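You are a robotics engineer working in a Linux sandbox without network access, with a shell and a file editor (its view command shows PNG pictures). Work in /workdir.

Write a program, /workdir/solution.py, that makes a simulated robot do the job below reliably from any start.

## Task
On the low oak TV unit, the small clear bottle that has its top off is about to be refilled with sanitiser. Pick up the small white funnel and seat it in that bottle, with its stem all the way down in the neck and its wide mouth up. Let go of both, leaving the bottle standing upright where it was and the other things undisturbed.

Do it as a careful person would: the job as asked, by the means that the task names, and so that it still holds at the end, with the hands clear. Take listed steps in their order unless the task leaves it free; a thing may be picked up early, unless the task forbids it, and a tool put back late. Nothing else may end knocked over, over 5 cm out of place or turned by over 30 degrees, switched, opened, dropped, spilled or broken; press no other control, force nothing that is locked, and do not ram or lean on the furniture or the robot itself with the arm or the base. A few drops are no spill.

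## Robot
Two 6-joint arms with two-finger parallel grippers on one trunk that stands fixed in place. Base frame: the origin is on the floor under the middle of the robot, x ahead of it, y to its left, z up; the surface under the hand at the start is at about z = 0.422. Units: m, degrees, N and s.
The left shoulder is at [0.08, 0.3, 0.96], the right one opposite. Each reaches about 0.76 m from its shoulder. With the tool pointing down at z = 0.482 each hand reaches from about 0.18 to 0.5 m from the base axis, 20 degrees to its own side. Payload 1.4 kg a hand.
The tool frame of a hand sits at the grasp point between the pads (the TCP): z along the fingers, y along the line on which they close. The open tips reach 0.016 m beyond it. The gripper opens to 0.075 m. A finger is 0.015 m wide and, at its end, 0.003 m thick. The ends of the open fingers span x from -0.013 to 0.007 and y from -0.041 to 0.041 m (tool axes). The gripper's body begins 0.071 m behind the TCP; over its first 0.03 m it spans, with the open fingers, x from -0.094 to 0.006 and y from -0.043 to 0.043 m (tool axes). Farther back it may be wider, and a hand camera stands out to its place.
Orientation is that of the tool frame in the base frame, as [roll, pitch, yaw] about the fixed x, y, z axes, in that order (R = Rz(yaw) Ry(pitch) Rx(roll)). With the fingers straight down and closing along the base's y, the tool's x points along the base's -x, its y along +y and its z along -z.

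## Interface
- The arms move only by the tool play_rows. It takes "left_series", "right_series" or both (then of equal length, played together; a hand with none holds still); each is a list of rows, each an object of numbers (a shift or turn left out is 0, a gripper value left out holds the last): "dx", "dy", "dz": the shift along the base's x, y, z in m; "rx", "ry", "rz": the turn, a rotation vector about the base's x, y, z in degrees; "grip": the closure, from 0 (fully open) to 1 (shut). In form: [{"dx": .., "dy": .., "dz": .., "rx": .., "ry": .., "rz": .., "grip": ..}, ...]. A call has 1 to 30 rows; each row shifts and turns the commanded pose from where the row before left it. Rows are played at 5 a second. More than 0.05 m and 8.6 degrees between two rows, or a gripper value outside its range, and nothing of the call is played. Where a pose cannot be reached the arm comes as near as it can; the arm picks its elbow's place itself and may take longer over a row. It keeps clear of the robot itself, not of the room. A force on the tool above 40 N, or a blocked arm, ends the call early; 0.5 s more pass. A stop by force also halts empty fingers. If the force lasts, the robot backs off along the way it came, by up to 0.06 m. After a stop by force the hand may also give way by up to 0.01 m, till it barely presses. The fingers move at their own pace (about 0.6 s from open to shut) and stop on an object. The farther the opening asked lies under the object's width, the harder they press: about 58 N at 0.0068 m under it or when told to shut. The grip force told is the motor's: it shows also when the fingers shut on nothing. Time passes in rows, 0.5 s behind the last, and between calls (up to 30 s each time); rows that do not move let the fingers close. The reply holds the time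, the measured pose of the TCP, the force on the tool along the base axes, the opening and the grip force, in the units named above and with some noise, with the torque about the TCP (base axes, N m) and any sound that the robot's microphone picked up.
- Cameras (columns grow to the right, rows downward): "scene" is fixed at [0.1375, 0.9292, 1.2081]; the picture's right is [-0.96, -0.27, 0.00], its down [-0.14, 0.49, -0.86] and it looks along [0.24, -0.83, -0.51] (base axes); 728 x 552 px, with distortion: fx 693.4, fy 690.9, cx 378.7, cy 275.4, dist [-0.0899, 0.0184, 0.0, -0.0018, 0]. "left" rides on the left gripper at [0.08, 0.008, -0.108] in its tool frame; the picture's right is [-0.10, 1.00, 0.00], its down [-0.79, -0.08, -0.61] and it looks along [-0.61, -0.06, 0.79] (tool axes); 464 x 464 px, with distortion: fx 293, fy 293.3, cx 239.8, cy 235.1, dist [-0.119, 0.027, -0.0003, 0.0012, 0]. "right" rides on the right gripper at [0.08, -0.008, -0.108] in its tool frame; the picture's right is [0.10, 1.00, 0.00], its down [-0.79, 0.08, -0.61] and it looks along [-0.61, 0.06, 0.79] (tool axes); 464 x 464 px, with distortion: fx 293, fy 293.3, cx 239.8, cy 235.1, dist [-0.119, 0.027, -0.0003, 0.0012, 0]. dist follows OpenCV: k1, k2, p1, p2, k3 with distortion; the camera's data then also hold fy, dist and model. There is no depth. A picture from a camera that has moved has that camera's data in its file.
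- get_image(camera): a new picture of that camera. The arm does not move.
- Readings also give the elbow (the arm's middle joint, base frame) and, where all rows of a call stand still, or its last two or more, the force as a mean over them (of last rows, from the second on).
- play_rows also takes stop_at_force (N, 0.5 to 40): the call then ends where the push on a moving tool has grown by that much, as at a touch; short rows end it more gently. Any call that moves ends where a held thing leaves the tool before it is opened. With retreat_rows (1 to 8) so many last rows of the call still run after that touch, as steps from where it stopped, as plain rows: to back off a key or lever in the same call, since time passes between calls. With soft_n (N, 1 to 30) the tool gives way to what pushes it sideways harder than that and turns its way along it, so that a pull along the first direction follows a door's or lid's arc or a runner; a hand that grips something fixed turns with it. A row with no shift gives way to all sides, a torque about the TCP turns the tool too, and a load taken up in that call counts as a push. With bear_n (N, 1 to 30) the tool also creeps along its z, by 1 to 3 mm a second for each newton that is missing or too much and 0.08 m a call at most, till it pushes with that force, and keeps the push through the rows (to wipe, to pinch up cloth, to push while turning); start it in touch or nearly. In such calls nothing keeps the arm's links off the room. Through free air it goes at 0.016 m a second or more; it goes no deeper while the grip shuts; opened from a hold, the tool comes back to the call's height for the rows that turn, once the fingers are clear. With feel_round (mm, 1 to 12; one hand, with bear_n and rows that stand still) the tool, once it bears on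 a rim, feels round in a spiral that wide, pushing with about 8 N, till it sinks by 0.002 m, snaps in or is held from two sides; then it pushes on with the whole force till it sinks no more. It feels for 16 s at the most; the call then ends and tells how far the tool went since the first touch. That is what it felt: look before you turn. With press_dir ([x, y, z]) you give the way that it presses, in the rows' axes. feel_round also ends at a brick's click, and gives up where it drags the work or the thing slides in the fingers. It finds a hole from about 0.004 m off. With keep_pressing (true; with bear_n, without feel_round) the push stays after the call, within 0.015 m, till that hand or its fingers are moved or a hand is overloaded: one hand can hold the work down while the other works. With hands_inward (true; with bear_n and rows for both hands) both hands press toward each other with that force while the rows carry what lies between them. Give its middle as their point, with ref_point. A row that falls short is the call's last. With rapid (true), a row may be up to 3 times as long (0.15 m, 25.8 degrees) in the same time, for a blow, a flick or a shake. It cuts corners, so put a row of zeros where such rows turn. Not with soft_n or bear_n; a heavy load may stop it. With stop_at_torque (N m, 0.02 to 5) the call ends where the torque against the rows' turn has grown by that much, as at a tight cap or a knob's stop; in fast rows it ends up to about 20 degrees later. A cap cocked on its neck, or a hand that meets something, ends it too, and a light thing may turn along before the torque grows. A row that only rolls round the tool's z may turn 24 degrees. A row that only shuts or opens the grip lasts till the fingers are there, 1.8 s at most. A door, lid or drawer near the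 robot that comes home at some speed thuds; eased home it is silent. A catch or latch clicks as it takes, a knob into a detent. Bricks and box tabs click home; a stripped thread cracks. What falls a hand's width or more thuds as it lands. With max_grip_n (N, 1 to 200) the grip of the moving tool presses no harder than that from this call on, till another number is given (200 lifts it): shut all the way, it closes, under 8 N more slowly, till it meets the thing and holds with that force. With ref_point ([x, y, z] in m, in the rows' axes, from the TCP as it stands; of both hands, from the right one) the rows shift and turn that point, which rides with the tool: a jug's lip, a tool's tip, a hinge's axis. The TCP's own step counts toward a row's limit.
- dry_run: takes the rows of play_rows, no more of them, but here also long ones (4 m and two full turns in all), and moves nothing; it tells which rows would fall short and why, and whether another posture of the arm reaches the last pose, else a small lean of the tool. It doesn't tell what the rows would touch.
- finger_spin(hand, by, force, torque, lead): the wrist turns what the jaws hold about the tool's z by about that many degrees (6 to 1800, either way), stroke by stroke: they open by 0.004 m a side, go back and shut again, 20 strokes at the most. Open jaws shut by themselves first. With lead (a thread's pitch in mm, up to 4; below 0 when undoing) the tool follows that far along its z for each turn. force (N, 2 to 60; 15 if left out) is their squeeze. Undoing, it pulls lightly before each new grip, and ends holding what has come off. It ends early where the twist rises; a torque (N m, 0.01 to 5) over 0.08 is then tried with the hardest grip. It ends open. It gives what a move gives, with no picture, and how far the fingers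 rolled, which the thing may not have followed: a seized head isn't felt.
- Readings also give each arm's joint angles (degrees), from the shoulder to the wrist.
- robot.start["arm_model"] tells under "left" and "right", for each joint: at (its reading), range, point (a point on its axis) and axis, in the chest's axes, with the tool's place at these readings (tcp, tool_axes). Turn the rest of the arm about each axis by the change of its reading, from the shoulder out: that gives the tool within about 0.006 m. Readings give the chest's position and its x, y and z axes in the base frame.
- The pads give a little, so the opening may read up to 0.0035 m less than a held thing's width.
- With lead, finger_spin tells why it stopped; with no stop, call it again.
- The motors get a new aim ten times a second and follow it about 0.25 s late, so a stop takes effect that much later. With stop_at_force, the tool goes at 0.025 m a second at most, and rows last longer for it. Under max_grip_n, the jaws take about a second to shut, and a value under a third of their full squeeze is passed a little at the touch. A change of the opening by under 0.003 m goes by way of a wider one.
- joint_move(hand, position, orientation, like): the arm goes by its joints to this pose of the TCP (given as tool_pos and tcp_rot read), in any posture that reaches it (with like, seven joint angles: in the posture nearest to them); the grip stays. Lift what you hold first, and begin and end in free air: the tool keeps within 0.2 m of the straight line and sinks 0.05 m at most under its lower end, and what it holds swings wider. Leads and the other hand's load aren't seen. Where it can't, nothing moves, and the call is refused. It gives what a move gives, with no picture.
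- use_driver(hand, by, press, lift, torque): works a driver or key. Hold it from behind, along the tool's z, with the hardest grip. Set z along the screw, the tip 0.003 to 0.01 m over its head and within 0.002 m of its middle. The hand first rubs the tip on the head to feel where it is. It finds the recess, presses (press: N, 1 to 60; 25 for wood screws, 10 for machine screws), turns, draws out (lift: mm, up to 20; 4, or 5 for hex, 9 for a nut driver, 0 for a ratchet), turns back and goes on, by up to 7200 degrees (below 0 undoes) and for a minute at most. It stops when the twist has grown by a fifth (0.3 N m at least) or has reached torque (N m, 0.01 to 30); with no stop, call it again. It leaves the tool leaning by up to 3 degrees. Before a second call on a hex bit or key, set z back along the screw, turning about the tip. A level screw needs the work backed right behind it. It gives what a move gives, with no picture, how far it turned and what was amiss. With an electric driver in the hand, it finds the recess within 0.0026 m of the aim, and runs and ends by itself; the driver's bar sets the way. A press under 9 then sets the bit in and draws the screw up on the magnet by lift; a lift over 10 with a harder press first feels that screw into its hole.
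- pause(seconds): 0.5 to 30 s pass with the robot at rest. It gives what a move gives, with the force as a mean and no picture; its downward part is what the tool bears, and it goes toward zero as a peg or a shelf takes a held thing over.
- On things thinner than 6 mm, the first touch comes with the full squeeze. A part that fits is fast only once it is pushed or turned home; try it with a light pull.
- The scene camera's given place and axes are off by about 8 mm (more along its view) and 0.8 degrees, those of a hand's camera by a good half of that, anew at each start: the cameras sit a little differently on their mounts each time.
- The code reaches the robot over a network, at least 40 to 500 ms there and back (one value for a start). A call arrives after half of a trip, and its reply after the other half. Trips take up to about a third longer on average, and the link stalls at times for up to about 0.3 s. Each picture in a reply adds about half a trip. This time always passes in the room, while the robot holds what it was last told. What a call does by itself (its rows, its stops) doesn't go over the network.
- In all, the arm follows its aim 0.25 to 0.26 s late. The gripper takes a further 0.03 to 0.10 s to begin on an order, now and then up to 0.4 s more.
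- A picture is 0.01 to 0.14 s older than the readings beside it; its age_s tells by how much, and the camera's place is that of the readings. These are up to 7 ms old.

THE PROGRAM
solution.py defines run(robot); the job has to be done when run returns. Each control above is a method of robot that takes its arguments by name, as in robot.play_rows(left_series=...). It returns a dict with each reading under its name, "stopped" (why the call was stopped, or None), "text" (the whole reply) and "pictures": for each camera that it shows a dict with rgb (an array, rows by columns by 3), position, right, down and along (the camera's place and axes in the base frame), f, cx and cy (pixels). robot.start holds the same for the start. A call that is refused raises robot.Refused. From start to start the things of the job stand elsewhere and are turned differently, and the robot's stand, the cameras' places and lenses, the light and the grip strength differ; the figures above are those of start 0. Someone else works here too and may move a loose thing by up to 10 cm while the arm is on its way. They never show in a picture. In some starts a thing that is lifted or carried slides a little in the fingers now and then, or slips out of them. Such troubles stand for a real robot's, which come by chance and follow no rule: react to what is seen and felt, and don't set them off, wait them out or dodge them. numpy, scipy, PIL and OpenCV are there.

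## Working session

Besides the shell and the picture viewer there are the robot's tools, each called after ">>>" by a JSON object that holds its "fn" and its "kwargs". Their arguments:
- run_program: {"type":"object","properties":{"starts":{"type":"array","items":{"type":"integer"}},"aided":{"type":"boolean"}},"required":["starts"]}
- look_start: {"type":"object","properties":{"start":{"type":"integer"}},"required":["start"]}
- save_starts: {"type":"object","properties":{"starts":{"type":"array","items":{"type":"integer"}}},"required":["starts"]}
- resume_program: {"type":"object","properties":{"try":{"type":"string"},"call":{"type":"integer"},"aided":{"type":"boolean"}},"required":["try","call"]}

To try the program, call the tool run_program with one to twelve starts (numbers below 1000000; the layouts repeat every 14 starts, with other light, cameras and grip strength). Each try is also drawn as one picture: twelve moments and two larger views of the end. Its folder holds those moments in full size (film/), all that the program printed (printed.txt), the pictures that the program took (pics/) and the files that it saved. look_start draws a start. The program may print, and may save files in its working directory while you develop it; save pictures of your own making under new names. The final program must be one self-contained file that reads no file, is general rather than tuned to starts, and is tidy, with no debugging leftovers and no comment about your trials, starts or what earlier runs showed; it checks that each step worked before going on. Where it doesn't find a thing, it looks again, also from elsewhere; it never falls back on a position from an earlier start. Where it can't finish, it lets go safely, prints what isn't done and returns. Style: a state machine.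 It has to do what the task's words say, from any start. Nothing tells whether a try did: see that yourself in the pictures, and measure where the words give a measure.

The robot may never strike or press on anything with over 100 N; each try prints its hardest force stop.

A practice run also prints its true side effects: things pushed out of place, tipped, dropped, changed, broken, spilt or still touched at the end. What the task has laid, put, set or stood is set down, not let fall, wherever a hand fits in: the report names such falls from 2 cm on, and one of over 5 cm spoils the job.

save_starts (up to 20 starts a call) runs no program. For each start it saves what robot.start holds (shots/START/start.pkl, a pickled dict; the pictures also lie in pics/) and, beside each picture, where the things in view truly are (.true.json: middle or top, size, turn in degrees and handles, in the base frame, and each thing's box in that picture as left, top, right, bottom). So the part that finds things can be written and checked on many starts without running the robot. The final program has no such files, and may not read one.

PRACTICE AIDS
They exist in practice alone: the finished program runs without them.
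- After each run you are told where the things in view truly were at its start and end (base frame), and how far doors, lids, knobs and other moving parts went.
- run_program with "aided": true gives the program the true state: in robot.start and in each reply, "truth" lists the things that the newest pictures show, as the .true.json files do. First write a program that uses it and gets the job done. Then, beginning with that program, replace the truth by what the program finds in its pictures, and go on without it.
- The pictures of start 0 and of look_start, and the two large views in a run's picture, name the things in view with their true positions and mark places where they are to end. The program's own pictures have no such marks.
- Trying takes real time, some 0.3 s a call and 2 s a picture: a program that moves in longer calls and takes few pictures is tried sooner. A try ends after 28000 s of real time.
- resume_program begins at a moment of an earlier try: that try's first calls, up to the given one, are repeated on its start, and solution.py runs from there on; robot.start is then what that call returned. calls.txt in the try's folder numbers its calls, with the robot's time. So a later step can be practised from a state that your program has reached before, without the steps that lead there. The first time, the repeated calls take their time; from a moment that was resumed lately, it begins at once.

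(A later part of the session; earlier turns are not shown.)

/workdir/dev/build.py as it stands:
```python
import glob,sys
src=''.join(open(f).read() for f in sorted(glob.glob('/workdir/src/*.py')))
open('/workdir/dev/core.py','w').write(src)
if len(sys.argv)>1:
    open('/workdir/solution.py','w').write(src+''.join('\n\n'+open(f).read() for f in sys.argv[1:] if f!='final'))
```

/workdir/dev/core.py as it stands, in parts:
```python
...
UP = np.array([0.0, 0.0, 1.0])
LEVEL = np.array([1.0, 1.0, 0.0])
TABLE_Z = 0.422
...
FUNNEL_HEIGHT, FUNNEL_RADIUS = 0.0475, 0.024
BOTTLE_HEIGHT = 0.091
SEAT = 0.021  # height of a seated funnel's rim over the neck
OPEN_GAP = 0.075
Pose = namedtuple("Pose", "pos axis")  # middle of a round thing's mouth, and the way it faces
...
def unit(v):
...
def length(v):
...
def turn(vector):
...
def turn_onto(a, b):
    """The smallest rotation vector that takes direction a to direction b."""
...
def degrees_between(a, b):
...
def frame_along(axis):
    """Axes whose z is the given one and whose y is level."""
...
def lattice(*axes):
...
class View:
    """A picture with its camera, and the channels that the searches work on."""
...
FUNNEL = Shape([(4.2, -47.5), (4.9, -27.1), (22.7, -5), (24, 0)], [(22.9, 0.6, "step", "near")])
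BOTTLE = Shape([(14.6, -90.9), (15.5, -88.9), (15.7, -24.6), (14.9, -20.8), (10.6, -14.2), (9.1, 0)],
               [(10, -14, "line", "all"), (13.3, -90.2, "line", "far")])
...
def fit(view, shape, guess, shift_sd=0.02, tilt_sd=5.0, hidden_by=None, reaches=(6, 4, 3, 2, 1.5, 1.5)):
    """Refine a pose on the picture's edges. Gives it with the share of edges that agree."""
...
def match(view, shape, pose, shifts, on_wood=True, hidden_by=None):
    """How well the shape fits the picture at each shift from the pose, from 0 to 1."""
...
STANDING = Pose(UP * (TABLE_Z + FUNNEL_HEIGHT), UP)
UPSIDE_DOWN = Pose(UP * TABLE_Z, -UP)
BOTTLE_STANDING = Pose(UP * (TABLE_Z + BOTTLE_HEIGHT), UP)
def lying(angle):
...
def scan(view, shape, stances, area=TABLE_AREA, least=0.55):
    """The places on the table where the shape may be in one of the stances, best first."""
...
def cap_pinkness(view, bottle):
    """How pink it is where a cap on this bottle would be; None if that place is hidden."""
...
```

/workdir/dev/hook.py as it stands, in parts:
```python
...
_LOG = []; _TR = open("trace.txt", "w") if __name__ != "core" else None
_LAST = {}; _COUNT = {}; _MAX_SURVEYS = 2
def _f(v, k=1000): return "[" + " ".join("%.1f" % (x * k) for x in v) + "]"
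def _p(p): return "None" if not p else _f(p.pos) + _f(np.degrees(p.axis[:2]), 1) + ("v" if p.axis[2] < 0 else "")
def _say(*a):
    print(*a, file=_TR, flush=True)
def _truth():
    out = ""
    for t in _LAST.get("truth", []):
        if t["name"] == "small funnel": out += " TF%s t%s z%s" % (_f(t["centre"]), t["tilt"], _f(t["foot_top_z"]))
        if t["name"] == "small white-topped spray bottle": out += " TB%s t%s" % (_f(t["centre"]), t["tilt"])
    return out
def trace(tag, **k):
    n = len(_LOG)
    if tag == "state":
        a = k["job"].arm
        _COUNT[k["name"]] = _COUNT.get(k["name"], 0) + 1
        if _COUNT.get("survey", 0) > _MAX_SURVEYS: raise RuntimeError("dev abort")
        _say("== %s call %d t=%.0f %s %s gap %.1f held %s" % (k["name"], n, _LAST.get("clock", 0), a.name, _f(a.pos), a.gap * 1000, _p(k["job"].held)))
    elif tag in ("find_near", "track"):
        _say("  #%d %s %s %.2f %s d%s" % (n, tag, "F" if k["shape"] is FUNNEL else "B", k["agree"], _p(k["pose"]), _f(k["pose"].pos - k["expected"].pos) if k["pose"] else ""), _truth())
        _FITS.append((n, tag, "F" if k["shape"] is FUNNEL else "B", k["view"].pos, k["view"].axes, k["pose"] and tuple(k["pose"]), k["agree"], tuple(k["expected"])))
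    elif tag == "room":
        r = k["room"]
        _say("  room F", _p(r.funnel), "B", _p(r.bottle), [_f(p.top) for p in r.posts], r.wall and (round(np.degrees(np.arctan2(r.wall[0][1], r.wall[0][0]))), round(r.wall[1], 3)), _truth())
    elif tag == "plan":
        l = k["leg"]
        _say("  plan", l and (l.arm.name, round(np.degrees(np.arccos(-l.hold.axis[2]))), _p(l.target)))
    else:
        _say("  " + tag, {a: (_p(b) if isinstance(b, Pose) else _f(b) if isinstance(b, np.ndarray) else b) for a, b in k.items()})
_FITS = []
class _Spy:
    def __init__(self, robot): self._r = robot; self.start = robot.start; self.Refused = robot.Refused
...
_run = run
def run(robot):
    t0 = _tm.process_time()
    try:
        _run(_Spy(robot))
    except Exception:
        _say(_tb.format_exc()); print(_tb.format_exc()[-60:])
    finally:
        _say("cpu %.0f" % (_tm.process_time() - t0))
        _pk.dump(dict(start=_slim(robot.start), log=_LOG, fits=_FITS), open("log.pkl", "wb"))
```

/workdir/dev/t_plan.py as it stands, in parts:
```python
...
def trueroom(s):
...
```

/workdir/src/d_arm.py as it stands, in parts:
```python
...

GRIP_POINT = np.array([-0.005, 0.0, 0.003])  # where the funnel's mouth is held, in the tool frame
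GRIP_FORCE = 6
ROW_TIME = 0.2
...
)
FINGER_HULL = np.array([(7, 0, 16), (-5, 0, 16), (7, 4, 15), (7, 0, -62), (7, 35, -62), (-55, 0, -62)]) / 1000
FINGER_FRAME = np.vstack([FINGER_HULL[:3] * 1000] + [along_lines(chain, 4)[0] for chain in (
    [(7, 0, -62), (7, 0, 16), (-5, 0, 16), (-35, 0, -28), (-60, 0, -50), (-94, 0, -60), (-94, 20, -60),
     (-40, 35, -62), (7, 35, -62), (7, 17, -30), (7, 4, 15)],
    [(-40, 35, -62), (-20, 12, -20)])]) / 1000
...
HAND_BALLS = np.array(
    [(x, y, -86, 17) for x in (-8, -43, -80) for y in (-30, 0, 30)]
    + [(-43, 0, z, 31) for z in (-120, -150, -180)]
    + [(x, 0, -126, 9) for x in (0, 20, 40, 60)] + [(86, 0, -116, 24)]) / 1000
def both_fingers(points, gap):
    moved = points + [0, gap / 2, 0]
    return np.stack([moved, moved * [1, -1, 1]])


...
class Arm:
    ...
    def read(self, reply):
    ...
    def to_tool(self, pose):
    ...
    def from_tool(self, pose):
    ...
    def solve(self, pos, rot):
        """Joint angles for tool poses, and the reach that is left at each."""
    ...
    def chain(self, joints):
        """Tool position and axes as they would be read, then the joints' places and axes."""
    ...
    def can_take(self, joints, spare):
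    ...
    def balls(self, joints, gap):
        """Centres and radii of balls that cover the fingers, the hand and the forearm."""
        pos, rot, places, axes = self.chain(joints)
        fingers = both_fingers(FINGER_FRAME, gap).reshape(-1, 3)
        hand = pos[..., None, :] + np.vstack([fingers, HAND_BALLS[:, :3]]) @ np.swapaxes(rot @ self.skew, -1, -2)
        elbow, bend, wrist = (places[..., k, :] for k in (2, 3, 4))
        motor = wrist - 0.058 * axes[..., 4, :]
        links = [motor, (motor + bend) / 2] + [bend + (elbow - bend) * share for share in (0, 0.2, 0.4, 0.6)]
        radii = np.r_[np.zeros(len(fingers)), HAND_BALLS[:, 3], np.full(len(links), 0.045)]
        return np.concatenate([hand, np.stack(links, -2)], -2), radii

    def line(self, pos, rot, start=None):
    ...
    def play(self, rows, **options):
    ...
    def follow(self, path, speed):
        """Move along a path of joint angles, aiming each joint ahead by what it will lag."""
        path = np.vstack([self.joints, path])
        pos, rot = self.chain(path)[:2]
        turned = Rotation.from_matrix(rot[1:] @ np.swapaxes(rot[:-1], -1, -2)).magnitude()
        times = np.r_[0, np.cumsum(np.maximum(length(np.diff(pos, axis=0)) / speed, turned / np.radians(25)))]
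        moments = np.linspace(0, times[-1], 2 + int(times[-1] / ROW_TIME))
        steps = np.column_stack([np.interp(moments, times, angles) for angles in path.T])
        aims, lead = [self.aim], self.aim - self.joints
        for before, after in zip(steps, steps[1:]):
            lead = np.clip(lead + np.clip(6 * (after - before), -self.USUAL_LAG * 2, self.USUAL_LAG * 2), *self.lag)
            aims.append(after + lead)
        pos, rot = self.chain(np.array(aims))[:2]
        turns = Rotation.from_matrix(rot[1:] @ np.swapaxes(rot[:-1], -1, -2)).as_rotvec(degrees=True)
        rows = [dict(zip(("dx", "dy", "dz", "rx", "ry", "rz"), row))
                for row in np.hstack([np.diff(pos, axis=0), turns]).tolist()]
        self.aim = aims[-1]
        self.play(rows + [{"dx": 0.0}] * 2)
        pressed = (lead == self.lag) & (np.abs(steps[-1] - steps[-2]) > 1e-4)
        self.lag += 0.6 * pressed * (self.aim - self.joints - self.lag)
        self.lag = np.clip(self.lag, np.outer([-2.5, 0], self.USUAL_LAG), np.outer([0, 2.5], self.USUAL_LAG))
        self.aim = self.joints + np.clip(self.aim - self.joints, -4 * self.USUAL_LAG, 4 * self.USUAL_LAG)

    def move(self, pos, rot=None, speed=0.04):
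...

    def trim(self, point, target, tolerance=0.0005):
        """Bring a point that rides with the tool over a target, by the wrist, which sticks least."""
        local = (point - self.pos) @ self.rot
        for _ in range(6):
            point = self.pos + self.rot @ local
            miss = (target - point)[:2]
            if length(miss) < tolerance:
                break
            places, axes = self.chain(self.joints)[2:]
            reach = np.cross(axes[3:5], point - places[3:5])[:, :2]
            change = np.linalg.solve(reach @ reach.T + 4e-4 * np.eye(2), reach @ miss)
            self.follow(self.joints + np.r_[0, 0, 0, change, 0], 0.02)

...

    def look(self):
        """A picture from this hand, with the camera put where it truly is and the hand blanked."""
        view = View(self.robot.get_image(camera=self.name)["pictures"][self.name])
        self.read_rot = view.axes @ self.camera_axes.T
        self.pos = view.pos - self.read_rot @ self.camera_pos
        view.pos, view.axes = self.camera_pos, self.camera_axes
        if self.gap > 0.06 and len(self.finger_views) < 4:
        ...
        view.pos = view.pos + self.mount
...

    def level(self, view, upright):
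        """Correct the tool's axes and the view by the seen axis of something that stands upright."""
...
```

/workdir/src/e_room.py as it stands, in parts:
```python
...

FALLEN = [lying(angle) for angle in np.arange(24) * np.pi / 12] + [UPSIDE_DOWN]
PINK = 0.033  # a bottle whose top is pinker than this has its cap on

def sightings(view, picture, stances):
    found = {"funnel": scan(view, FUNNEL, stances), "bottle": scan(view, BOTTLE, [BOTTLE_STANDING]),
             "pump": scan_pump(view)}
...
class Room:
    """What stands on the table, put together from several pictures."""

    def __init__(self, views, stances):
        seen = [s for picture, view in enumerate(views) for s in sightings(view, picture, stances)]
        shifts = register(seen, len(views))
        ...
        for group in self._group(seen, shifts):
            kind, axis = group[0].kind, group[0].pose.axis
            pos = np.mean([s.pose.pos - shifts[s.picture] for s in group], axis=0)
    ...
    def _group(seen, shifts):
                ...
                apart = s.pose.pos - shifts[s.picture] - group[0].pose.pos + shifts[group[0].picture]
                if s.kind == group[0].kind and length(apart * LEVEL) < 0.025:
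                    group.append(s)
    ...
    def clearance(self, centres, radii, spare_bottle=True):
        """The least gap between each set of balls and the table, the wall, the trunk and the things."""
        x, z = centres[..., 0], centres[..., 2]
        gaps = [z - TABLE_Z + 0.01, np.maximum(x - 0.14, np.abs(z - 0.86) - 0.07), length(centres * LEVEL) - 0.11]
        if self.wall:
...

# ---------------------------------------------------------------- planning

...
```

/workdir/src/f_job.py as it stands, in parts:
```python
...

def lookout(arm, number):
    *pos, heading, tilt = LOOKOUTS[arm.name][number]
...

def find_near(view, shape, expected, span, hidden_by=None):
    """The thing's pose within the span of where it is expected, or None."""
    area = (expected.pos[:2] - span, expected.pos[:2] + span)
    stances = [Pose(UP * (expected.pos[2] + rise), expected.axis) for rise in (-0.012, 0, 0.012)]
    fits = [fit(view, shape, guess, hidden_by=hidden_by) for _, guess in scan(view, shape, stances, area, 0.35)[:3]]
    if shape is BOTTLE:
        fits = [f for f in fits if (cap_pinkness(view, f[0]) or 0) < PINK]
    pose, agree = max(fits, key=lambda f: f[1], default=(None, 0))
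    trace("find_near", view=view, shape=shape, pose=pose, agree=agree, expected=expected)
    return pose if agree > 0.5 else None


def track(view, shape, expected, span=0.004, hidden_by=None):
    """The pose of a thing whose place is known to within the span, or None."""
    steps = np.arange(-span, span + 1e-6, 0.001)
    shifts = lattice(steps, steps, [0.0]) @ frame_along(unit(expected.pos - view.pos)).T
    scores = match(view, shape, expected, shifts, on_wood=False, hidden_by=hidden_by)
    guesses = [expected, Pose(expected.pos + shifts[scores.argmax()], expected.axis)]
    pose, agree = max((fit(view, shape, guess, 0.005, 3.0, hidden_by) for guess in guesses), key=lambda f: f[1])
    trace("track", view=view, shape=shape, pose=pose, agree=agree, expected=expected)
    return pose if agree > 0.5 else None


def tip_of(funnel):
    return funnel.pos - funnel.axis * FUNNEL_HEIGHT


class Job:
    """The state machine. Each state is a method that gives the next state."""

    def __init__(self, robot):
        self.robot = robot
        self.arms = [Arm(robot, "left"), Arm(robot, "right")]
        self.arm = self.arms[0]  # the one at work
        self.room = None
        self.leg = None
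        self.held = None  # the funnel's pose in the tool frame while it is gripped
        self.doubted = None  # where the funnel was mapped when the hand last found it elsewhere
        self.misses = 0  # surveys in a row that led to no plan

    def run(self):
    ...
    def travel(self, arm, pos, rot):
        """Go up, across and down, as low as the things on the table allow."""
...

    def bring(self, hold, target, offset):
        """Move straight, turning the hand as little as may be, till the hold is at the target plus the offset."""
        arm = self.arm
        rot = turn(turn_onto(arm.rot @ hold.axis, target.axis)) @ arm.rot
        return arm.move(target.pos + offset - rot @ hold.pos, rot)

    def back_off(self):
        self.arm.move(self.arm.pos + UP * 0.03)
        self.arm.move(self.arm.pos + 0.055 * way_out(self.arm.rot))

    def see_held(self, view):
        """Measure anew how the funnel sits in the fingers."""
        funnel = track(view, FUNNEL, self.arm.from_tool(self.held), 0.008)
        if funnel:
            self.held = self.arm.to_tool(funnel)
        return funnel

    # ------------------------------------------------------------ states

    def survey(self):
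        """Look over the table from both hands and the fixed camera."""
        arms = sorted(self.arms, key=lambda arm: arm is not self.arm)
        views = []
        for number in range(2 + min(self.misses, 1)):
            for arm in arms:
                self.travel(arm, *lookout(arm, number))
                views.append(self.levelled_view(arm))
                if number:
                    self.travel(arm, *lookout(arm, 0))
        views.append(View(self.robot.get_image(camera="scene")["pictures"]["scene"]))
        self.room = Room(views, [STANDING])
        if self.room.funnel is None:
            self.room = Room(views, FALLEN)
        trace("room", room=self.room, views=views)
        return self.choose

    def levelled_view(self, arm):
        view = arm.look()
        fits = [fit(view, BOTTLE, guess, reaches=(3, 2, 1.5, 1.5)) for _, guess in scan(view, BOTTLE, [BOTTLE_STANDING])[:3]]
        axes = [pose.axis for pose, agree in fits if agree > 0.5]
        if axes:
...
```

```bash
cd /workdir
python3 - <<'E'
p='src/d_arm.py'; s=open(p).read()
s=s.replace('''GRIP_POINT = np.array([-0.005, 0.0, 0.003])  # where the funnel's mouth is held, in the tool frame
''','')
s=s.replace('''    moved = points + [0, gap / 2, 0]
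    return np.stack([moved, moved * [1, -1, 1]])''','''    moved = points + np.multiply.outer(gap, [[0, 0.5, 0]])
    return np.stack([moved, moved * [1, -1, 1]], -3)''')
s=s.replace('''        fingers = both_fingers(FINGER_FRAME, gap).reshape(-1, 3)
        hand = pos[..., None, :] + np.vstack([fingers, HAND_BALLS[:, :3]]) @ np.swapaxes(rot @ self.skew, -1, -2)
        elbow, bend, wrist = (places[..., k, :] for k in (2, 3, 4))
        motor = wrist - 0.058 * axes[..., 4, :]
        links = [motor, (motor + bend) / 2] + [bend + (elbow - bend) * share for share in (0, 0.2, 0.4, 0.6)]
        radii = np.r_[np.zeros(len(fingers)), HAND_BALLS[:, 3], np.full(len(links), 0.045)]
        return np.concatenate([hand, np.stack(links, -2)], -2), radii
''','''        fingers = both_fingers(FINGER_FRAME, gap + np.zeros(len(pos))).reshape(len(pos), -1, 3)
        hand = [pos[:, None] + part @ np.swapaxes(rot @ self.skew, 1, 2) for part in (fingers, HAND_BALLS[:, :3])]
        elbow, bend, wrist = (places[:, k] for k in (2, 3, 4))
        motor = wrist - 0.058 * axes[:, 4]
        links = [motor, (motor + bend) / 2] + [bend + (elbow - bend) * share for share in (0, 0.2, 0.4, 0.6)]
        radii = np.r_[np.zeros(fingers.shape[1]), HAND_BALLS[:, 3], np.full(len(links), 0.045)]
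        return np.concatenate(hand + [np.stack(links, 1)], 1), radii
''')
i=s.index('    def trim('); j=s.index('    def look(')
s=s[:i]+'''    def trim(self, point, target, ways, tolerance=0.0006):
        """Bring a point that rides with the tool to a target, along two ways, by the wrist, which sticks least."""
        local = (point - self.pos) @ self.rot
        for _ in range(6):
            point = self.pos + self.rot @ local
            miss = (target - point) @ ways
            if length(miss) < tolerance:
                break
            places, axes = self.chain(self.joints)[2:]
            reach = np.cross(axes[3:5], point - places[3:5]) @ ways
            change = np.linalg.solve(reach @ reach.T + 4e-4 * np.eye(2), reach @ miss)
            self.follow(self.joints + np.r_[0, 0, 0, change, 0], 0.02)

    def set_fingers(self, gap):
        self.play([{"grip": 1 - gap / OPEN_GAP}] + [{"dx": 0.0}] * 3, max_grip_n=GRIP_FORCE)

'''+s[j:]
s=s.replace('''        self.play(rows + [{"dx": 0.0}] * 2)
''','''        self.play(rows + [{"dx": 0.0}] * 2)
        trace("follow", move=self.chain(path[-1])[0] - self.chain(path[0])[0], miss=self.pos - self.chain(path[-1])[0], jm=np.degrees(self.joints - path[-1]) / 1000, lag=np.degrees(self.aim - self.joints) / 1000)
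''')
s=s.replace('(7, 35, -62), (-55, 0, -62)]) / 1000','(7, 28, -62), (-55, 0, -62)]) / 1000')
open(p,'w').write(s)

p='src/e_room.py'; s=open(p).read()
s=s[:s.index('# ---------------------------------------------------------------- planning')].rstrip()+'\n'
s=s.replace('FALLEN = [lying(angle) for angle in np.arange(24) * np.pi / 12] + [UPSIDE_DOWN]','STANCES = [STANDING, UPSIDE_DOWN] + [lying(angle) for angle in np.arange(24) * np.pi / 12]')
s=s.replace('def sightings(view, picture, stances):','def sightings(view, picture):').replace('scan(view, FUNNEL, stances)','scan(view, FUNNEL, STANCES)')
s=s.replace('def __init__(self, views, stances):','def __init__(self, views):').replace('sightings(view, picture, stances)]','sightings(view, picture)]')
s=s.replace("kind, axis = group[0].kind, group[0].pose.axis","kind, axis = group[0].kind, unit(np.sum([s.pose.axis for s in group], axis=0))")
s=s.replace('''                if s.kind == group[0].kind and length(apart * LEVEL) < 0.025:''','''                if s.kind == group[0].kind and length(apart) < 0.022 and s.pose.axis @ group[0].pose.axis > 0.85:''')
s=s.replace('''the table, the wall, the trunk and the things."""''','''the wall, the trunk and the things."""''')
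s=s.replace('gaps = [z - TABLE_Z + 0.01, np.maximum','gaps = [np.maximum')
open(p,'w').write(s)
E
cat > src/f_plan.py <<'E'


# ---------------------------------------------------------------- grips and plans

SPINS = np.radians(np.arange(0, 360, 4.0))
STAND_OFF = 0.085  # from a place of work to where the hand first looks at it
FINGER_LINE = unit(np.array([0.3, 0.0, 0.95]))  # the way the fingers point, in the tool frame
WALL_SLOPE = np.radians(32)  # of the funnel's wall near the rim, from its axis
STOP_COST = 10  # what putting the funnel down on the way weighs against awkward poses

# A way to hold the funnel: its pose in the tool frame, the fingers' opening round it, and what speaks against it.
Grip = namedtuple("Grip", "hold opening cost")
Leg = namedtuple("Leg", "arm grip target")  # an arm grips the funnel so and takes it there


def across_rim(slant, depth, cost):
    """Both fingers outside the rim, so far beyond it and leaning so far from the funnel's axis."""
    middle = np.array([0.001, 0.0, 0.016]) - depth * FINGER_LINE
    return Grip(Pose(middle, np.array([-np.sin(slant), 0.0, -np.cos(slant)])), 0.061, cost)


def on_wall(slant, side):
    """One finger in the mouth and one outside, leaning so far along the wall."""
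    down_wall, outward = np.array([np.sin(slant), 0.0, np.cos(slant)]), np.array([0.0, side, 0.0])
    sine, cosine = np.sin(WALL_SLOPE), np.cos(WALL_SLOPE)
    middle = np.array([0.001, 0.0, 0.016]) - 0.011 * FINGER_LINE - FUNNEL_RADIUS * (cosine * outward - sine * down_wall)
    return Grip(Pose(middle, -cosine * down_wall - sine * outward), 0.022, 3 + (slant - 0.3) ** 2 * 4)


GRIPS = ([across_rim(slant, 0.014, 0) for slant in np.radians(np.arange(10, 62, 4))]
         + [across_rim(slant, 0.008, 1.5) for slant in np.radians(np.arange(-30, 135, 6))]
         + [on_wall(slant, side) for slant in np.radians(np.arange(-12, 50, 10)) for side in (1, -1)])


def seated_in(bottle):
    return Pose(bottle.pos + bottle.axis * SEAT, bottle.axis)


def on_table(funnel):
    return funnel.pos[2] < TABLE_Z + BOTTLE_HEIGHT - 0.015


def way_out(rot):
    """The direction in which the hand leaves a place: between straight up and straight back."""
    return unit(UP - rot[..., 2])


def tool_poses(room, arm, grips, target):
    """For each grip, the tool's poses round the axis of a funnel at the target, and how awkward each is."""
    frames = np.array([frame_along(grip.hold.axis).T for grip in grips])
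    rots = frame_along(target.axis) @ turn(SPINS[:, None] * UP) @ frames[:, None]
    pos = target.pos - np.einsum("gsij,gj->gsi", rots, [grip.hold.pos for grip in grips])
    joints, spare = arm.solve(pos, rots)
    back_joints, back_spare = arm.solve(pos + STAND_OFF * way_out(rots), rots)
    camera_rise = np.degrees(np.arcsin(unit(pos + rots @ arm.camera_pos - target.pos)[..., 2]))
    able = arm.can_take(joints, spare) & arm.can_take(back_joints, back_spare) & (rots[..., 2, 2] < -0.3)
    if not on_table(target):
        able &= (camera_rise > -5) & (camera_rise < 55)
    costs = np.full(able.shape, np.inf)
    if able.any():
        openings = np.array([grip.opening for grip in grips])[np.nonzero(able)[0]]
        centres, radii = arm.balls(joints[able], openings)
        over_table = (centres[..., 2] - radii - 0.008 * (radii > 0)).min(axis=1) - TABLE_Z
        gap = np.minimum(room.clearance(centres, radii, spare_bottle=on_table(target)),
                         room.clearance(*arm.balls(back_joints[able], OPEN_GAP)) + 0.005)
        wants = [(0.035 - spare[able]) / 0.015, (0.05 - gap) / 0.016, (0.012 - over_table) / 0.005,
                 np.abs(joints[able][:, 4]) / 0.8, np.abs(joints[able][:, 5]) / 2, (15 - camera_rise[able]) / 15,
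                 (camera_rise[able] - 30) / 20 * (not on_table(target))]
        costs[able] = np.where((gap > 0.008) & (over_table > 0), np.sum(np.maximum(wants, 0) ** 2, axis=0), np.inf)
    return pos, rots, costs


def best_pose(room, arm, grip, target):
    """The least awkward tool pose for the target, or None."""
    pos, rots, costs = (values[0] for values in tool_poses(room, arm, [grip], target))
    return (pos[costs.argmin()], rots[costs.argmin()]) if np.isfinite(costs.min()) else None


def resting_places(room):
    """Ways to put the funnel down between the things, and so surely on the table."""
    things = np.array([post.top for post in room.posts] + [room.bottle.pos]) * LEVEL
    here = room.funnel.pos * LEVEL
    spots = []
    for spot in (here + (things - here) * np.arange(0, 0.9, 0.05)[:, None, None]).reshape(-1, 3):
        if length(things - spot).min() > 0.058 and all(length(other - spot) > 0.03 for other in spots):
            spots.append(spot)
    stances = [STANDING] + [lying(angle) for angle in np.arange(12) * np.pi / 6]
    return [Pose(spot + stance.pos + 0.012 * stance.axis * LEVEL, stance.axis) for spot in spots for stance in stances]


def plan(room, arms, holding=None):
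    """The first leg of the easiest way to the bottle, with stops on the table where no grip serves both ends."""
    options = [(arm, grip) for arm in arms for grip in GRIPS]
    dislike = np.array([grip.cost for _, grip in options])

    def costs(target):
        return np.concatenate([tool_poses(room, arm, GRIPS, target)[2].min(axis=1) for arm in arms])

    def first_legs(target, at_target):
        return [tool_poses(room, holding[0], holding[1:], target)[2].min()] if holding else at_start + at_target

    at_start = 0 if holding else dislike + costs(room.funnel)
    if np.min(at_start) == np.inf:
        return None
    targets = [seated_in(room.bottle)]
    table = [costs(targets[0])]
    if np.min(first_legs(targets[0], table[0])) > STOP_COST + np.min(at_start) + table[0].min() + 2:
        targets += resting_places(room)
        table += [costs(target) for target in targets[1:]]
    table = np.array(table)
    legs = (dislike + table[:, None] + table).min(axis=-1) + STOP_COST
    rest = np.r_[0, np.full(len(targets) - 1, np.inf)]
    for _ in range(3):
        rest = np.minimum(rest, (legs + rest).min(axis=1))
    total = np.array([first_legs(*pair) for pair in zip(targets, table)]) + rest[:, None]
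    target, option = np.unravel_index(total.argmin(), total.shape)
    trace("cost", total=round(total.min(), 1), rest=round(rest[target], 1))
    return Leg(*(holding or options[option]), targets[target]) if np.isfinite(total.min()) else None
E
git -C /workdir status >/dev/null 2>&1 || true
mv src/f_job.py src/g_job.py; python3 - <<'E'
p='/workdir/src/g_job.py'; s=open(p).read()
i=s.index('def find_near'); j=s.index('class Job')
s=s[:i]+'''def find_near(view, shape, expected, span, hidden_by=None):
    """The pose of a thing on the table within the span of where it is expected, or None."""
    area = (expected.pos[:2] - span, expected.pos[:2] + span)
    yaws = [0] if expected.axis[2] > 0.9 else [-0.25, 0, 0.25]
    fits = []
    for yaw in yaws:
        stances = [Pose(UP * (expected.pos[2] + rise), turn(UP * yaw) @ expected.axis) for rise in (-0.012, 0, 0.012)]
        fits += [fit(view, shape, guess, hidden_by=hidden_by) for _, guess in scan(view, shape, stances, area, 0.35)[:3]]
    if shape is BOTTLE:
        fits = [f for f in fits if (cap_pinkness(view, f[0]) or 0) < PINK]
    pose, agree = max(fits, key=lambda f: f[1], default=(None, 0))
    trace("find_near", view=view, shape=shape, pose=pose, agree=agree, expected=expected)
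    return pose if agree > SURE else None


def track(view, shape, expected, pivot=None, hidden_by=None):
    """The pose of a thing that is about where it is expected, or has swung round a pivot; else None."""
    steps = np.arange(-0.009, 0.0091, 0.001)
    shifts = lattice(steps, steps, [0.0]) @ frame_along(unit(expected.pos - view.pos)).T

    def refined(guess):
        scores = match(view, shape, guess, shifts, on_wood=False, hidden_by=hidden_by)
        return fit(view, shape, Pose(guess.pos + shifts[scores.argmax()], guess.axis), 0.008, 5.0, hidden_by)

    fits = [fit(view, shape, expected, 0.008, 5.0, hidden_by), refined(expected)]
    if pivot is not None and max(agree for _, agree in fits) < 0.8:
        steps = np.radians([-42, -28, -14, 0, 14, 28, 42])
        for swing in turn(lattice(steps, steps, [0.0]) @ frame_along(expected.axis).T):
            fits.append(refined(Pose(pivot + swing @ (expected.pos - pivot), swing @ expected.axis)))
    pose, agree = max(fits, key=lambda f: f[1])
    trace("track", view=view, shape=shape, pose=pose, agree=agree, expected=expected)
    return pose if agree > SURE else None


def resting(funnel):
    """The stance on the table that is nearest to a funnel's seen pose."""
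    return STANDING if funnel.axis[2] > 0.8 else lying(np.arctan2(funnel.axis[1], funnel.axis[0]))


'''+s[j:]
s=s.replace('def lookout(arm','SURE = 0.55  # a fit counts if so many of its edges are in the picture\n\n\ndef lookout(arm').replace('}\n\n\nSURE','}\nSURE')
i=s.index('    def bring(self'); j=s.index('def run(robot)')
s=s[:i]+'''    def bring(self, hold, target, offset):
        """Move straight, turning the hand as little as may be, till the hold is at the target plus the offset."""
        arm = self.arm
        rot = turn(turn_onto(arm.rot @ hold.axis, target.axis)) @ arm.rot
        return arm.move(target.pos + offset - rot @ hold.pos, rot)

    def back_off(self):
        arm = self.arm
        arm.move(arm.pos + 0.022 * (UP if self.held else -arm.rot @ FINGER_LINE))
        arm.move(arm.pos + 0.06 * way_out(arm.rot))

    def let_go(self):
        self.held = None
        self.arm.set_fingers(self.leg.grip.opening)
        self.back_off()
        self.arm.set_fingers(OPEN_GAP)

    def see_held(self, view):
        """Measure anew how the funnel sits in the fingers."""
        funnel = track(view, FUNNEL, self.arm.from_tool(self.held), pivot=self.arm.pos)
        if funnel:
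            self.held = self.arm.to_tool(funnel)
        return funnel

    def note_funnel(self, view, funnel):
        """Keep the funnel's place on the table, and square the hand's axes by it if it stands."""
        if funnel.axis[2] > 0.9:
            funnel = self.arm.level(view, funnel.axis)(funnel)
        self.room.funnel = funnel

    # ------------------------------------------------------------ states

    def survey(self):
        """Look over the table from both hands and the fixed camera."""
        arms = sorted(self.arms, key=lambda arm: arm is not self.arm)
        views = []
        for number in range(2 + min(self.misses, 1)):
            for arm in arms:
                self.travel(arm, *lookout(arm, number))
                views.append(self.levelled_view(arm))
                if number:
                    self.travel(arm, *lookout(arm, 0))
        views.append(View(self.robot.get_image(camera="scene")["pictures"]["scene"]))
        self.room = Room(views)
        trace("room", room=self.room, views=views)
        return self.choose

    def levelled_view(self, arm):
        view = arm.look()
        fits = [fit(view, BOTTLE, guess, reaches=(3, 2, 1.5, 1.5)) for _, guess in scan(view, BOTTLE, [BOTTLE_STANDING])[:3]]
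        axes = [pose.axis for pose, agree in fits if agree > 0.5]
        if axes:
            arm.level(view, unit(np.sum(axes, axis=0) + 0.5 * UP))
        return view

    def choose(self):
        """Plan the next leg: which hand, which grip, and where to."""
        found = self.room.funnel and self.room.bottle
        leg = found and plan(self.room, self.arms, self.held and (self.arm, self.leg.grip._replace(hold=self.held)))
        trace("plan", leg=leg)
        if not leg:
            self.misses += 1
            return self.survey if self.misses < 3 else self.give_up
        self.leg, self.misses = leg, 0
        if leg.arm is not self.arm:
            self.travel(self.arm, *lookout(self.arm, 0))
            self.arm = leg.arm
        return self.carry if self.held else self.approach

    def approach(self):
        """Bring the open hand near the funnel and find it from there."""
        arm, room = self.arm, self.room
        mapped = room.funnel
        pos, rot = best_pose(room, arm, self.leg.grip, mapped)
        self.travel(arm, pos + STAND_OFF * way_out(rot), rot)
        view = arm.look()
        funnel = find_near(view, FUNNEL, mapped, 0.05)
        if not funnel:
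            return self.survey
        self.note_funnel(view, funnel)
        confirmed = self.doubted is not None and length(mapped.pos - self.doubted) < 0.015
        if length((room.funnel.pos - mapped.pos) * LEVEL) > 0.025 and not confirmed:
            self.doubted = mapped.pos
            return self.survey
        room.shift(room.funnel.pos - mapped.pos)
        return self.reach

    def reach(self):
        """Bring the fingers round the funnel's rim, looking on the way."""
        arm, room = self.arm, self.room
        self.doubted = room.funnel.pos
        leg = plan(room, self.arms)
        trace("plan", leg=leg)
        if not leg or leg.arm is not arm:
            return self.choose
        self.leg, hold = leg, leg.grip.hold
        pos, rot = best_pose(room, arm, leg.grip, room.funnel)
        self.travel(arm, pos + STAND_OFF * way_out(rot), rot)
        arm.set_fingers(leg.grip.opening)
        for offset in (STAND_OFF * way_out(rot), 0.05 * way_out(rot), -0.022 * rot @ FINGER_LINE, 0 * UP):
            moved = self.bring(hold, room.funnel, offset)
            view = arm.look()
            funnel = moved and track(view, FUNNEL, room.funnel)
            if not funnel:
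                self.let_go()
                return self.survey
            self.note_funnel(view, funnel)
        return self.grip

    def grip(self):
        """Centre the fingers on the rim, close them lightly and see that they hold it."""
        arm, room, hold = self.arm, self.room, self.leg.grip.hold
        for _ in range(3):
            miss = arm.to_tool(room.funnel).pos - hold.pos
            trace("grip", miss=miss)
            if np.all(np.abs(miss) < [0.0025, 0.001, 0.003]):
                break
            if abs(miss[2]) > 0.003:
                arm.move(arm.pos + arm.rot @ miss, speed=0.02)
            arm.trim(arm.from_tool(hold).pos, room.funnel.pos, arm.rot[:, :2])
            room.funnel = track(arm.look(), FUNNEL, room.funnel) or room.funnel
        self.held = arm.to_tool(room.funnel)
        arm.set_fingers(0.0)
        trace("shut", gap=arm.gap)
        arm.move(arm.pos + UP * 0.02)
        if not self.see_held(arm.look()) or length(self.held.pos - hold.pos) > 0.014:
            self.let_go()
            return self.survey
        return self.carry

    def carry(self):
        """Take the funnel to just before its target, and find the bottle from there."""
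        arm, room = self.arm, self.room
        target = self.leg.target if on_table(self.leg.target) else seated_in(room.bottle)
        goal = best_pose(room, arm, self.leg.grip._replace(hold=self.held), target)
        if goal is None:
            return self.choose
        self.travel(arm, goal[0] + STAND_OFF * way_out(goal[1]), goal[1])
        view = arm.look()
        funnel = self.see_held(view)
        if on_table(target):
            return self.set_down
        bottle = find_near(view, BOTTLE, room.bottle, 0.12, hidden_by=funnel)
        if not bottle:
            return self.survey
        bottle = arm.level(view, bottle.axis)(bottle)
        moved = length((bottle.pos - room.bottle.pos) * LEVEL) > 0.025
        room.bottle = bottle
        return self.choose if moved else self.insert

    def sight_neck(self):
        """See funnel and bottle in one picture; gives how far the bottle has moved, or None."""
        view = self.arm.look()
        funnel = self.see_held(view)
        bottle = funnel and track(view, BOTTLE, self.room.bottle, hidden_by=funnel)
        if bottle:
            moved = length(bottle.pos - self.room.bottle.pos)
            self.room.bottle = bottle
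            return moved
        return None

    def stem_at_neck(self):
        """The point of the funnel's axis that is nearest to the bottle's mouth, at most its tip."""
        funnel = self.arm.from_tool(self.held)
        return funnel.pos - funnel.axis * min(FUNNEL_HEIGHT, (funnel.pos - self.room.bottle.pos) @ funnel.axis)

    def insert(self):
        """Lower the stem into the neck in short steps, centring it before each."""
        arm, room = self.arm, self.room
        for height in (0.058, 0.042, 0.032, 0.023, 0.015, 0.007, 0.001):
            if height > 0.04:
                moved = self.bring(self.held, seated_in(room.bottle), room.bottle.axis * height)
            else:
                drop = (arm.from_tool(self.held).pos - seated_in(room.bottle).pos)[2] - height
                moved = arm.move(arm.pos - UP * drop, speed=0.015)
                trace("drift", miss=self.stem_at_neck() - room.bottle.pos)
                arm.trim(self.stem_at_neck(), room.bottle.pos, np.eye(3)[:, :2])
            for _ in range(4):
                shift = self.sight_neck() if moved else None
                if shift is None or (height < 0.03 and shift > 0.004):
                    arm.move(arm.pos + UP * 0.02)
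                    self.back_off()
                    return self.choose
                trace("insert", height=height, miss=self.stem_at_neck() - room.bottle.pos)
                if height > 0.05 or length((self.stem_at_neck() - room.bottle.pos) * LEVEL) < 0.0012:
                    break
                arm.trim(self.stem_at_neck(), room.bottle.pos, np.eye(3)[:, :2])
        self.let_go()
        return self.check

    def set_down(self):
        """Put the funnel on the table, for a new grip or for the other hand."""
        arm, target = self.arm, self.leg.target
        error = self.room.funnel.pos[2] - resting(self.room.funnel).pos[2]
        for height in (0.03, 0.01, -0.001):
            self.bring(self.held, target, UP * (error + height))
            self.see_held(arm.look())
        self.let_go()
        return self.survey

    def check(self):
        """See that the funnel sits deep and upright in the bottle, which stands upright."""
        view = self.arm.look()
        funnel = track(view, FUNNEL, seated_in(self.room.bottle))
        bottle = funnel and track(view, BOTTLE, self.room.bottle, hidden_by=funnel)
        trace("check", funnel=funnel, bottle=bottle)
        return self.finish

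    def finish(self):
        self.travel(self.arm, *lookout(self.arm, 0))
        print("The funnel is seated in the bottle.")

    def recover(self):
        """After a stopped move: note whether the funnel is still held, get clear and look again."""
        if self.held and self.arm.gap > 0.001:
            self.back_off()
            return self.choose
        self.let_go()
        return self.survey

    def give_up(self):
        print("Not done: the funnel is not seated in the bottle.")


'''+s[j:]
open(p,'w').write(s)
p='/workdir/dev/hook.py'; s=open(p).read()
s=s.replace('''round(np.degrees(np.arccos(-l.hold.axis[2]))), _p(l.target)))''','''"A" if l.grip.opening > .03 else "B", _f(l.grip.hold.pos), _f(l.grip.hold.axis, 100), round(np.degrees(np.arctan2(-l.grip.hold.axis[0], -l.grip.hold.axis[2]))), _p(l.target)))''')
s=s.replace('_MAX_SURVEYS = 2','_MAX_SURVEYS = 5').replace('''if _COUNT.get("survey", 0) > _MAX_SURVEYS''','''if _COUNT.get("survey", 0) > _MAX_SURVEYS or _COUNT.get("insert", 0) > 3''')
s=s.replace('''def _p(p): return "None" if not p else _f(p.pos) + _f(np.degrees(p.axis[:2]), 1) + ("v" if p.axis[2] < 0 else "")''','''def _p(p):
    if not p: return "None"
    if p.axis[2] > .9: return _f(p.pos) + _f(np.degrees(p.axis[:2]), 1)
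    return _f(p.pos) + "<yaw %.0f tilt %.0f>" % (np.degrees(np.arctan2(p.axis[1], p.axis[0])), np.degrees(np.arccos(p.axis[2])))''')
s=s.replace('''out += " TF%s t%s z%s" % (_f(t["centre"]), t["tilt"], _f(t["foot_top_z"]))''','''out += " TF%s t%s" % ([round(c * 1000) for c in t["centre"]], t["tilt"])''').replace('''out += " TB%s t%s" % (_f(t["centre"]), t["tilt"])''','''out += " TB%s t%s" % ([round(c * 1000) for c in t["centre"][:2]], t["tilt"])''')
s=s.replace('''        _say("  " + tag, {a: (_p(b) if isinstance(b, Pose) else _f(b) if isinstance(b, np.ndarray) else b) for a, b in k.items()})''','''        _say("  " + tag, *["%s %s" % (a, _p(b) if isinstance(b, Pose) else _f(b) if isinstance(b, np.ndarray) else b) for a, b in k.items()])''')
s=s.replace('''        r = k["room"]
''','''        r = k["room"]
        _FITS.append((n, "room", "R", [(v.pos, v.axes, np.packbits(v.free > .5)) for v in k["views"]], None, None, 0, None))
''')
open(p,'w').write(s)
E
python3 dev/build.py dev/hook.py; cd dev; cat > t_plan2.py <<'E'
from t_plan import *
def desc(room,leg):
    o='%s %s %d -> %s yaw %d tilt %d'%(leg.arm.name,'A' if leg.grip.opening>.03 else 'B',np.degrees(np.arctan2(-leg.grip.hold.axis[0],-leg.grip.hold.axis[2])),(leg.target.pos*1000).round(),np.degrees(np.arctan2(*leg.target.axis[1::-1])),degrees_between(leg.target.axis,UP))
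    for tg in(room.funnel,leg.target):
        c=tool_poses(room,leg.arm,[leg.grip],tg)[2];pos,rot=best_pose(room,leg.arm,leg.grip,tg);j,sp=leg.arm.solve(pos,rot)
        o+=' | c %.1f sp %.0f gap %.0f j56 %s'%(c.min(),sp*1000,1000*room.clearance(*leg.arm.balls(j[None],leg.grip.opening),spare_bottle=tg.pos[2]<.5)[0],np.degrees(j[4:]).round())
    return o
if __name__=='__main__':
  for s in range(14):
    room,arms=trueroom(s); t=time.time(); leg=plan(room,arms); t=time.time()-t
    print(s,'%.1fs'%t,leg and desc(room,leg))
E
python3 t_plan2.py
```

```text
0 0.2s left A 29 -> [486. -17. 534.] yaw 0 tilt 0 | c 0.0 sp 42 gap 49 j56 [-1.  1.] | c 0.3 sp 37 gap 47 j56 [ 17. -32.]
1 0.3s left A 42 -> [354. -67. 534.] yaw 0 tilt 0 | c 0.1 sp 81 gap 71 j56 [-1.  1.] | c 0.1 sp 129 gap 47 j56 [-7.  8.]
2 5.0s left A 42 -> [480.   2. 470.] yaw 0 tilt 0 | c 0.1 sp 63 gap 53 j56 [ 1. -2.] | c 0.2 sp 51 gap 47 j56 [ 15. -17.]
3 0.2s right A 42 -> [435.  63. 534.] yaw 0 tilt 0 | c 3.8 sp 32 gap 21 j56 [-24.  29.] | c 0.1 sp 87 gap 64 j56 [-0.  0.]
4 0.2s left A 42 -> [453. -35. 534.] yaw 0 tilt 0 | c 0.1 sp 36 gap 113 j56 [-0.  0.] | c 0.4 sp 83 gap 45 j56 [-18.  21.]
5 0.2s right A 38 -> [541. -94. 534.] yaw 0 tilt 0 | c 0.5 sp 37 gap 44 j56 [-25.  36.] | c 3.1 sp 31 gap 26 j56 [ 34. -58.]
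6 0.3s left A 46 -> [ 414. -107.  534.] yaw 0 tilt 0 | c 0.3 sp 90 gap 67 j56 [ 2. -2.] | c 1.5 sp 42 gap 39 j56 [-36.  45.]
7 0.2s left A 42 -> [499.  15. 534.] yaw 0 tilt 0 | c 0.5 sp 25 gap 62 j56 [-0.  0.] | c 0.4 sp 81 gap 43 j56 [ 13. -15.]
8 0.3s right A 38 -> [557. -91. 534.] yaw 0 tilt 0 | c 0.2 sp 88 gap 50 j56 [-18.  24.] | c 4.9 sp 28 gap 18 j56 [ 30. -49.]
9 0.2s left A 38 -> [477.  87. 534.] yaw 0 tilt 0 | c 0.8 sp 33 gap 39 j56 [-22.  31.] | c 0.0 sp 125 gap 104 j56 [-1.  1.]
10 0.2s left B 28 -> [ 452. -163.  534.] yaw 0 tilt 0 | c 0.2 sp 52 gap 102 j56 [ -7. -46.] | c 0.6 sp 30 gap 43 j56 [ -6. -47.]
11 0.2s right A 46 -> [ 626. -129.  534.] yaw 0 tilt 0 | c 0.4 sp 76 gap 58 j56 [-12.  12.] | c 7.5 sp 16 gap 14 j56 [-27.  29.]
12 0.4s left A 26 -> [330. -32. 534.] yaw 0 tilt 0 | c 0.5 sp 55 gap 45 j56 [-22.  55.] | c 0.0 sp 128 gap 60 j56 [-1.  1.]
13 0.1s right B 18 -> [639. -97. 534.] yaw 0 tilt 0 | c 0.5 sp 30 gap 43 j56 [-12. -47.] | c 5.5 sp 22 gap 16 j56 [ -3. -60.]
```

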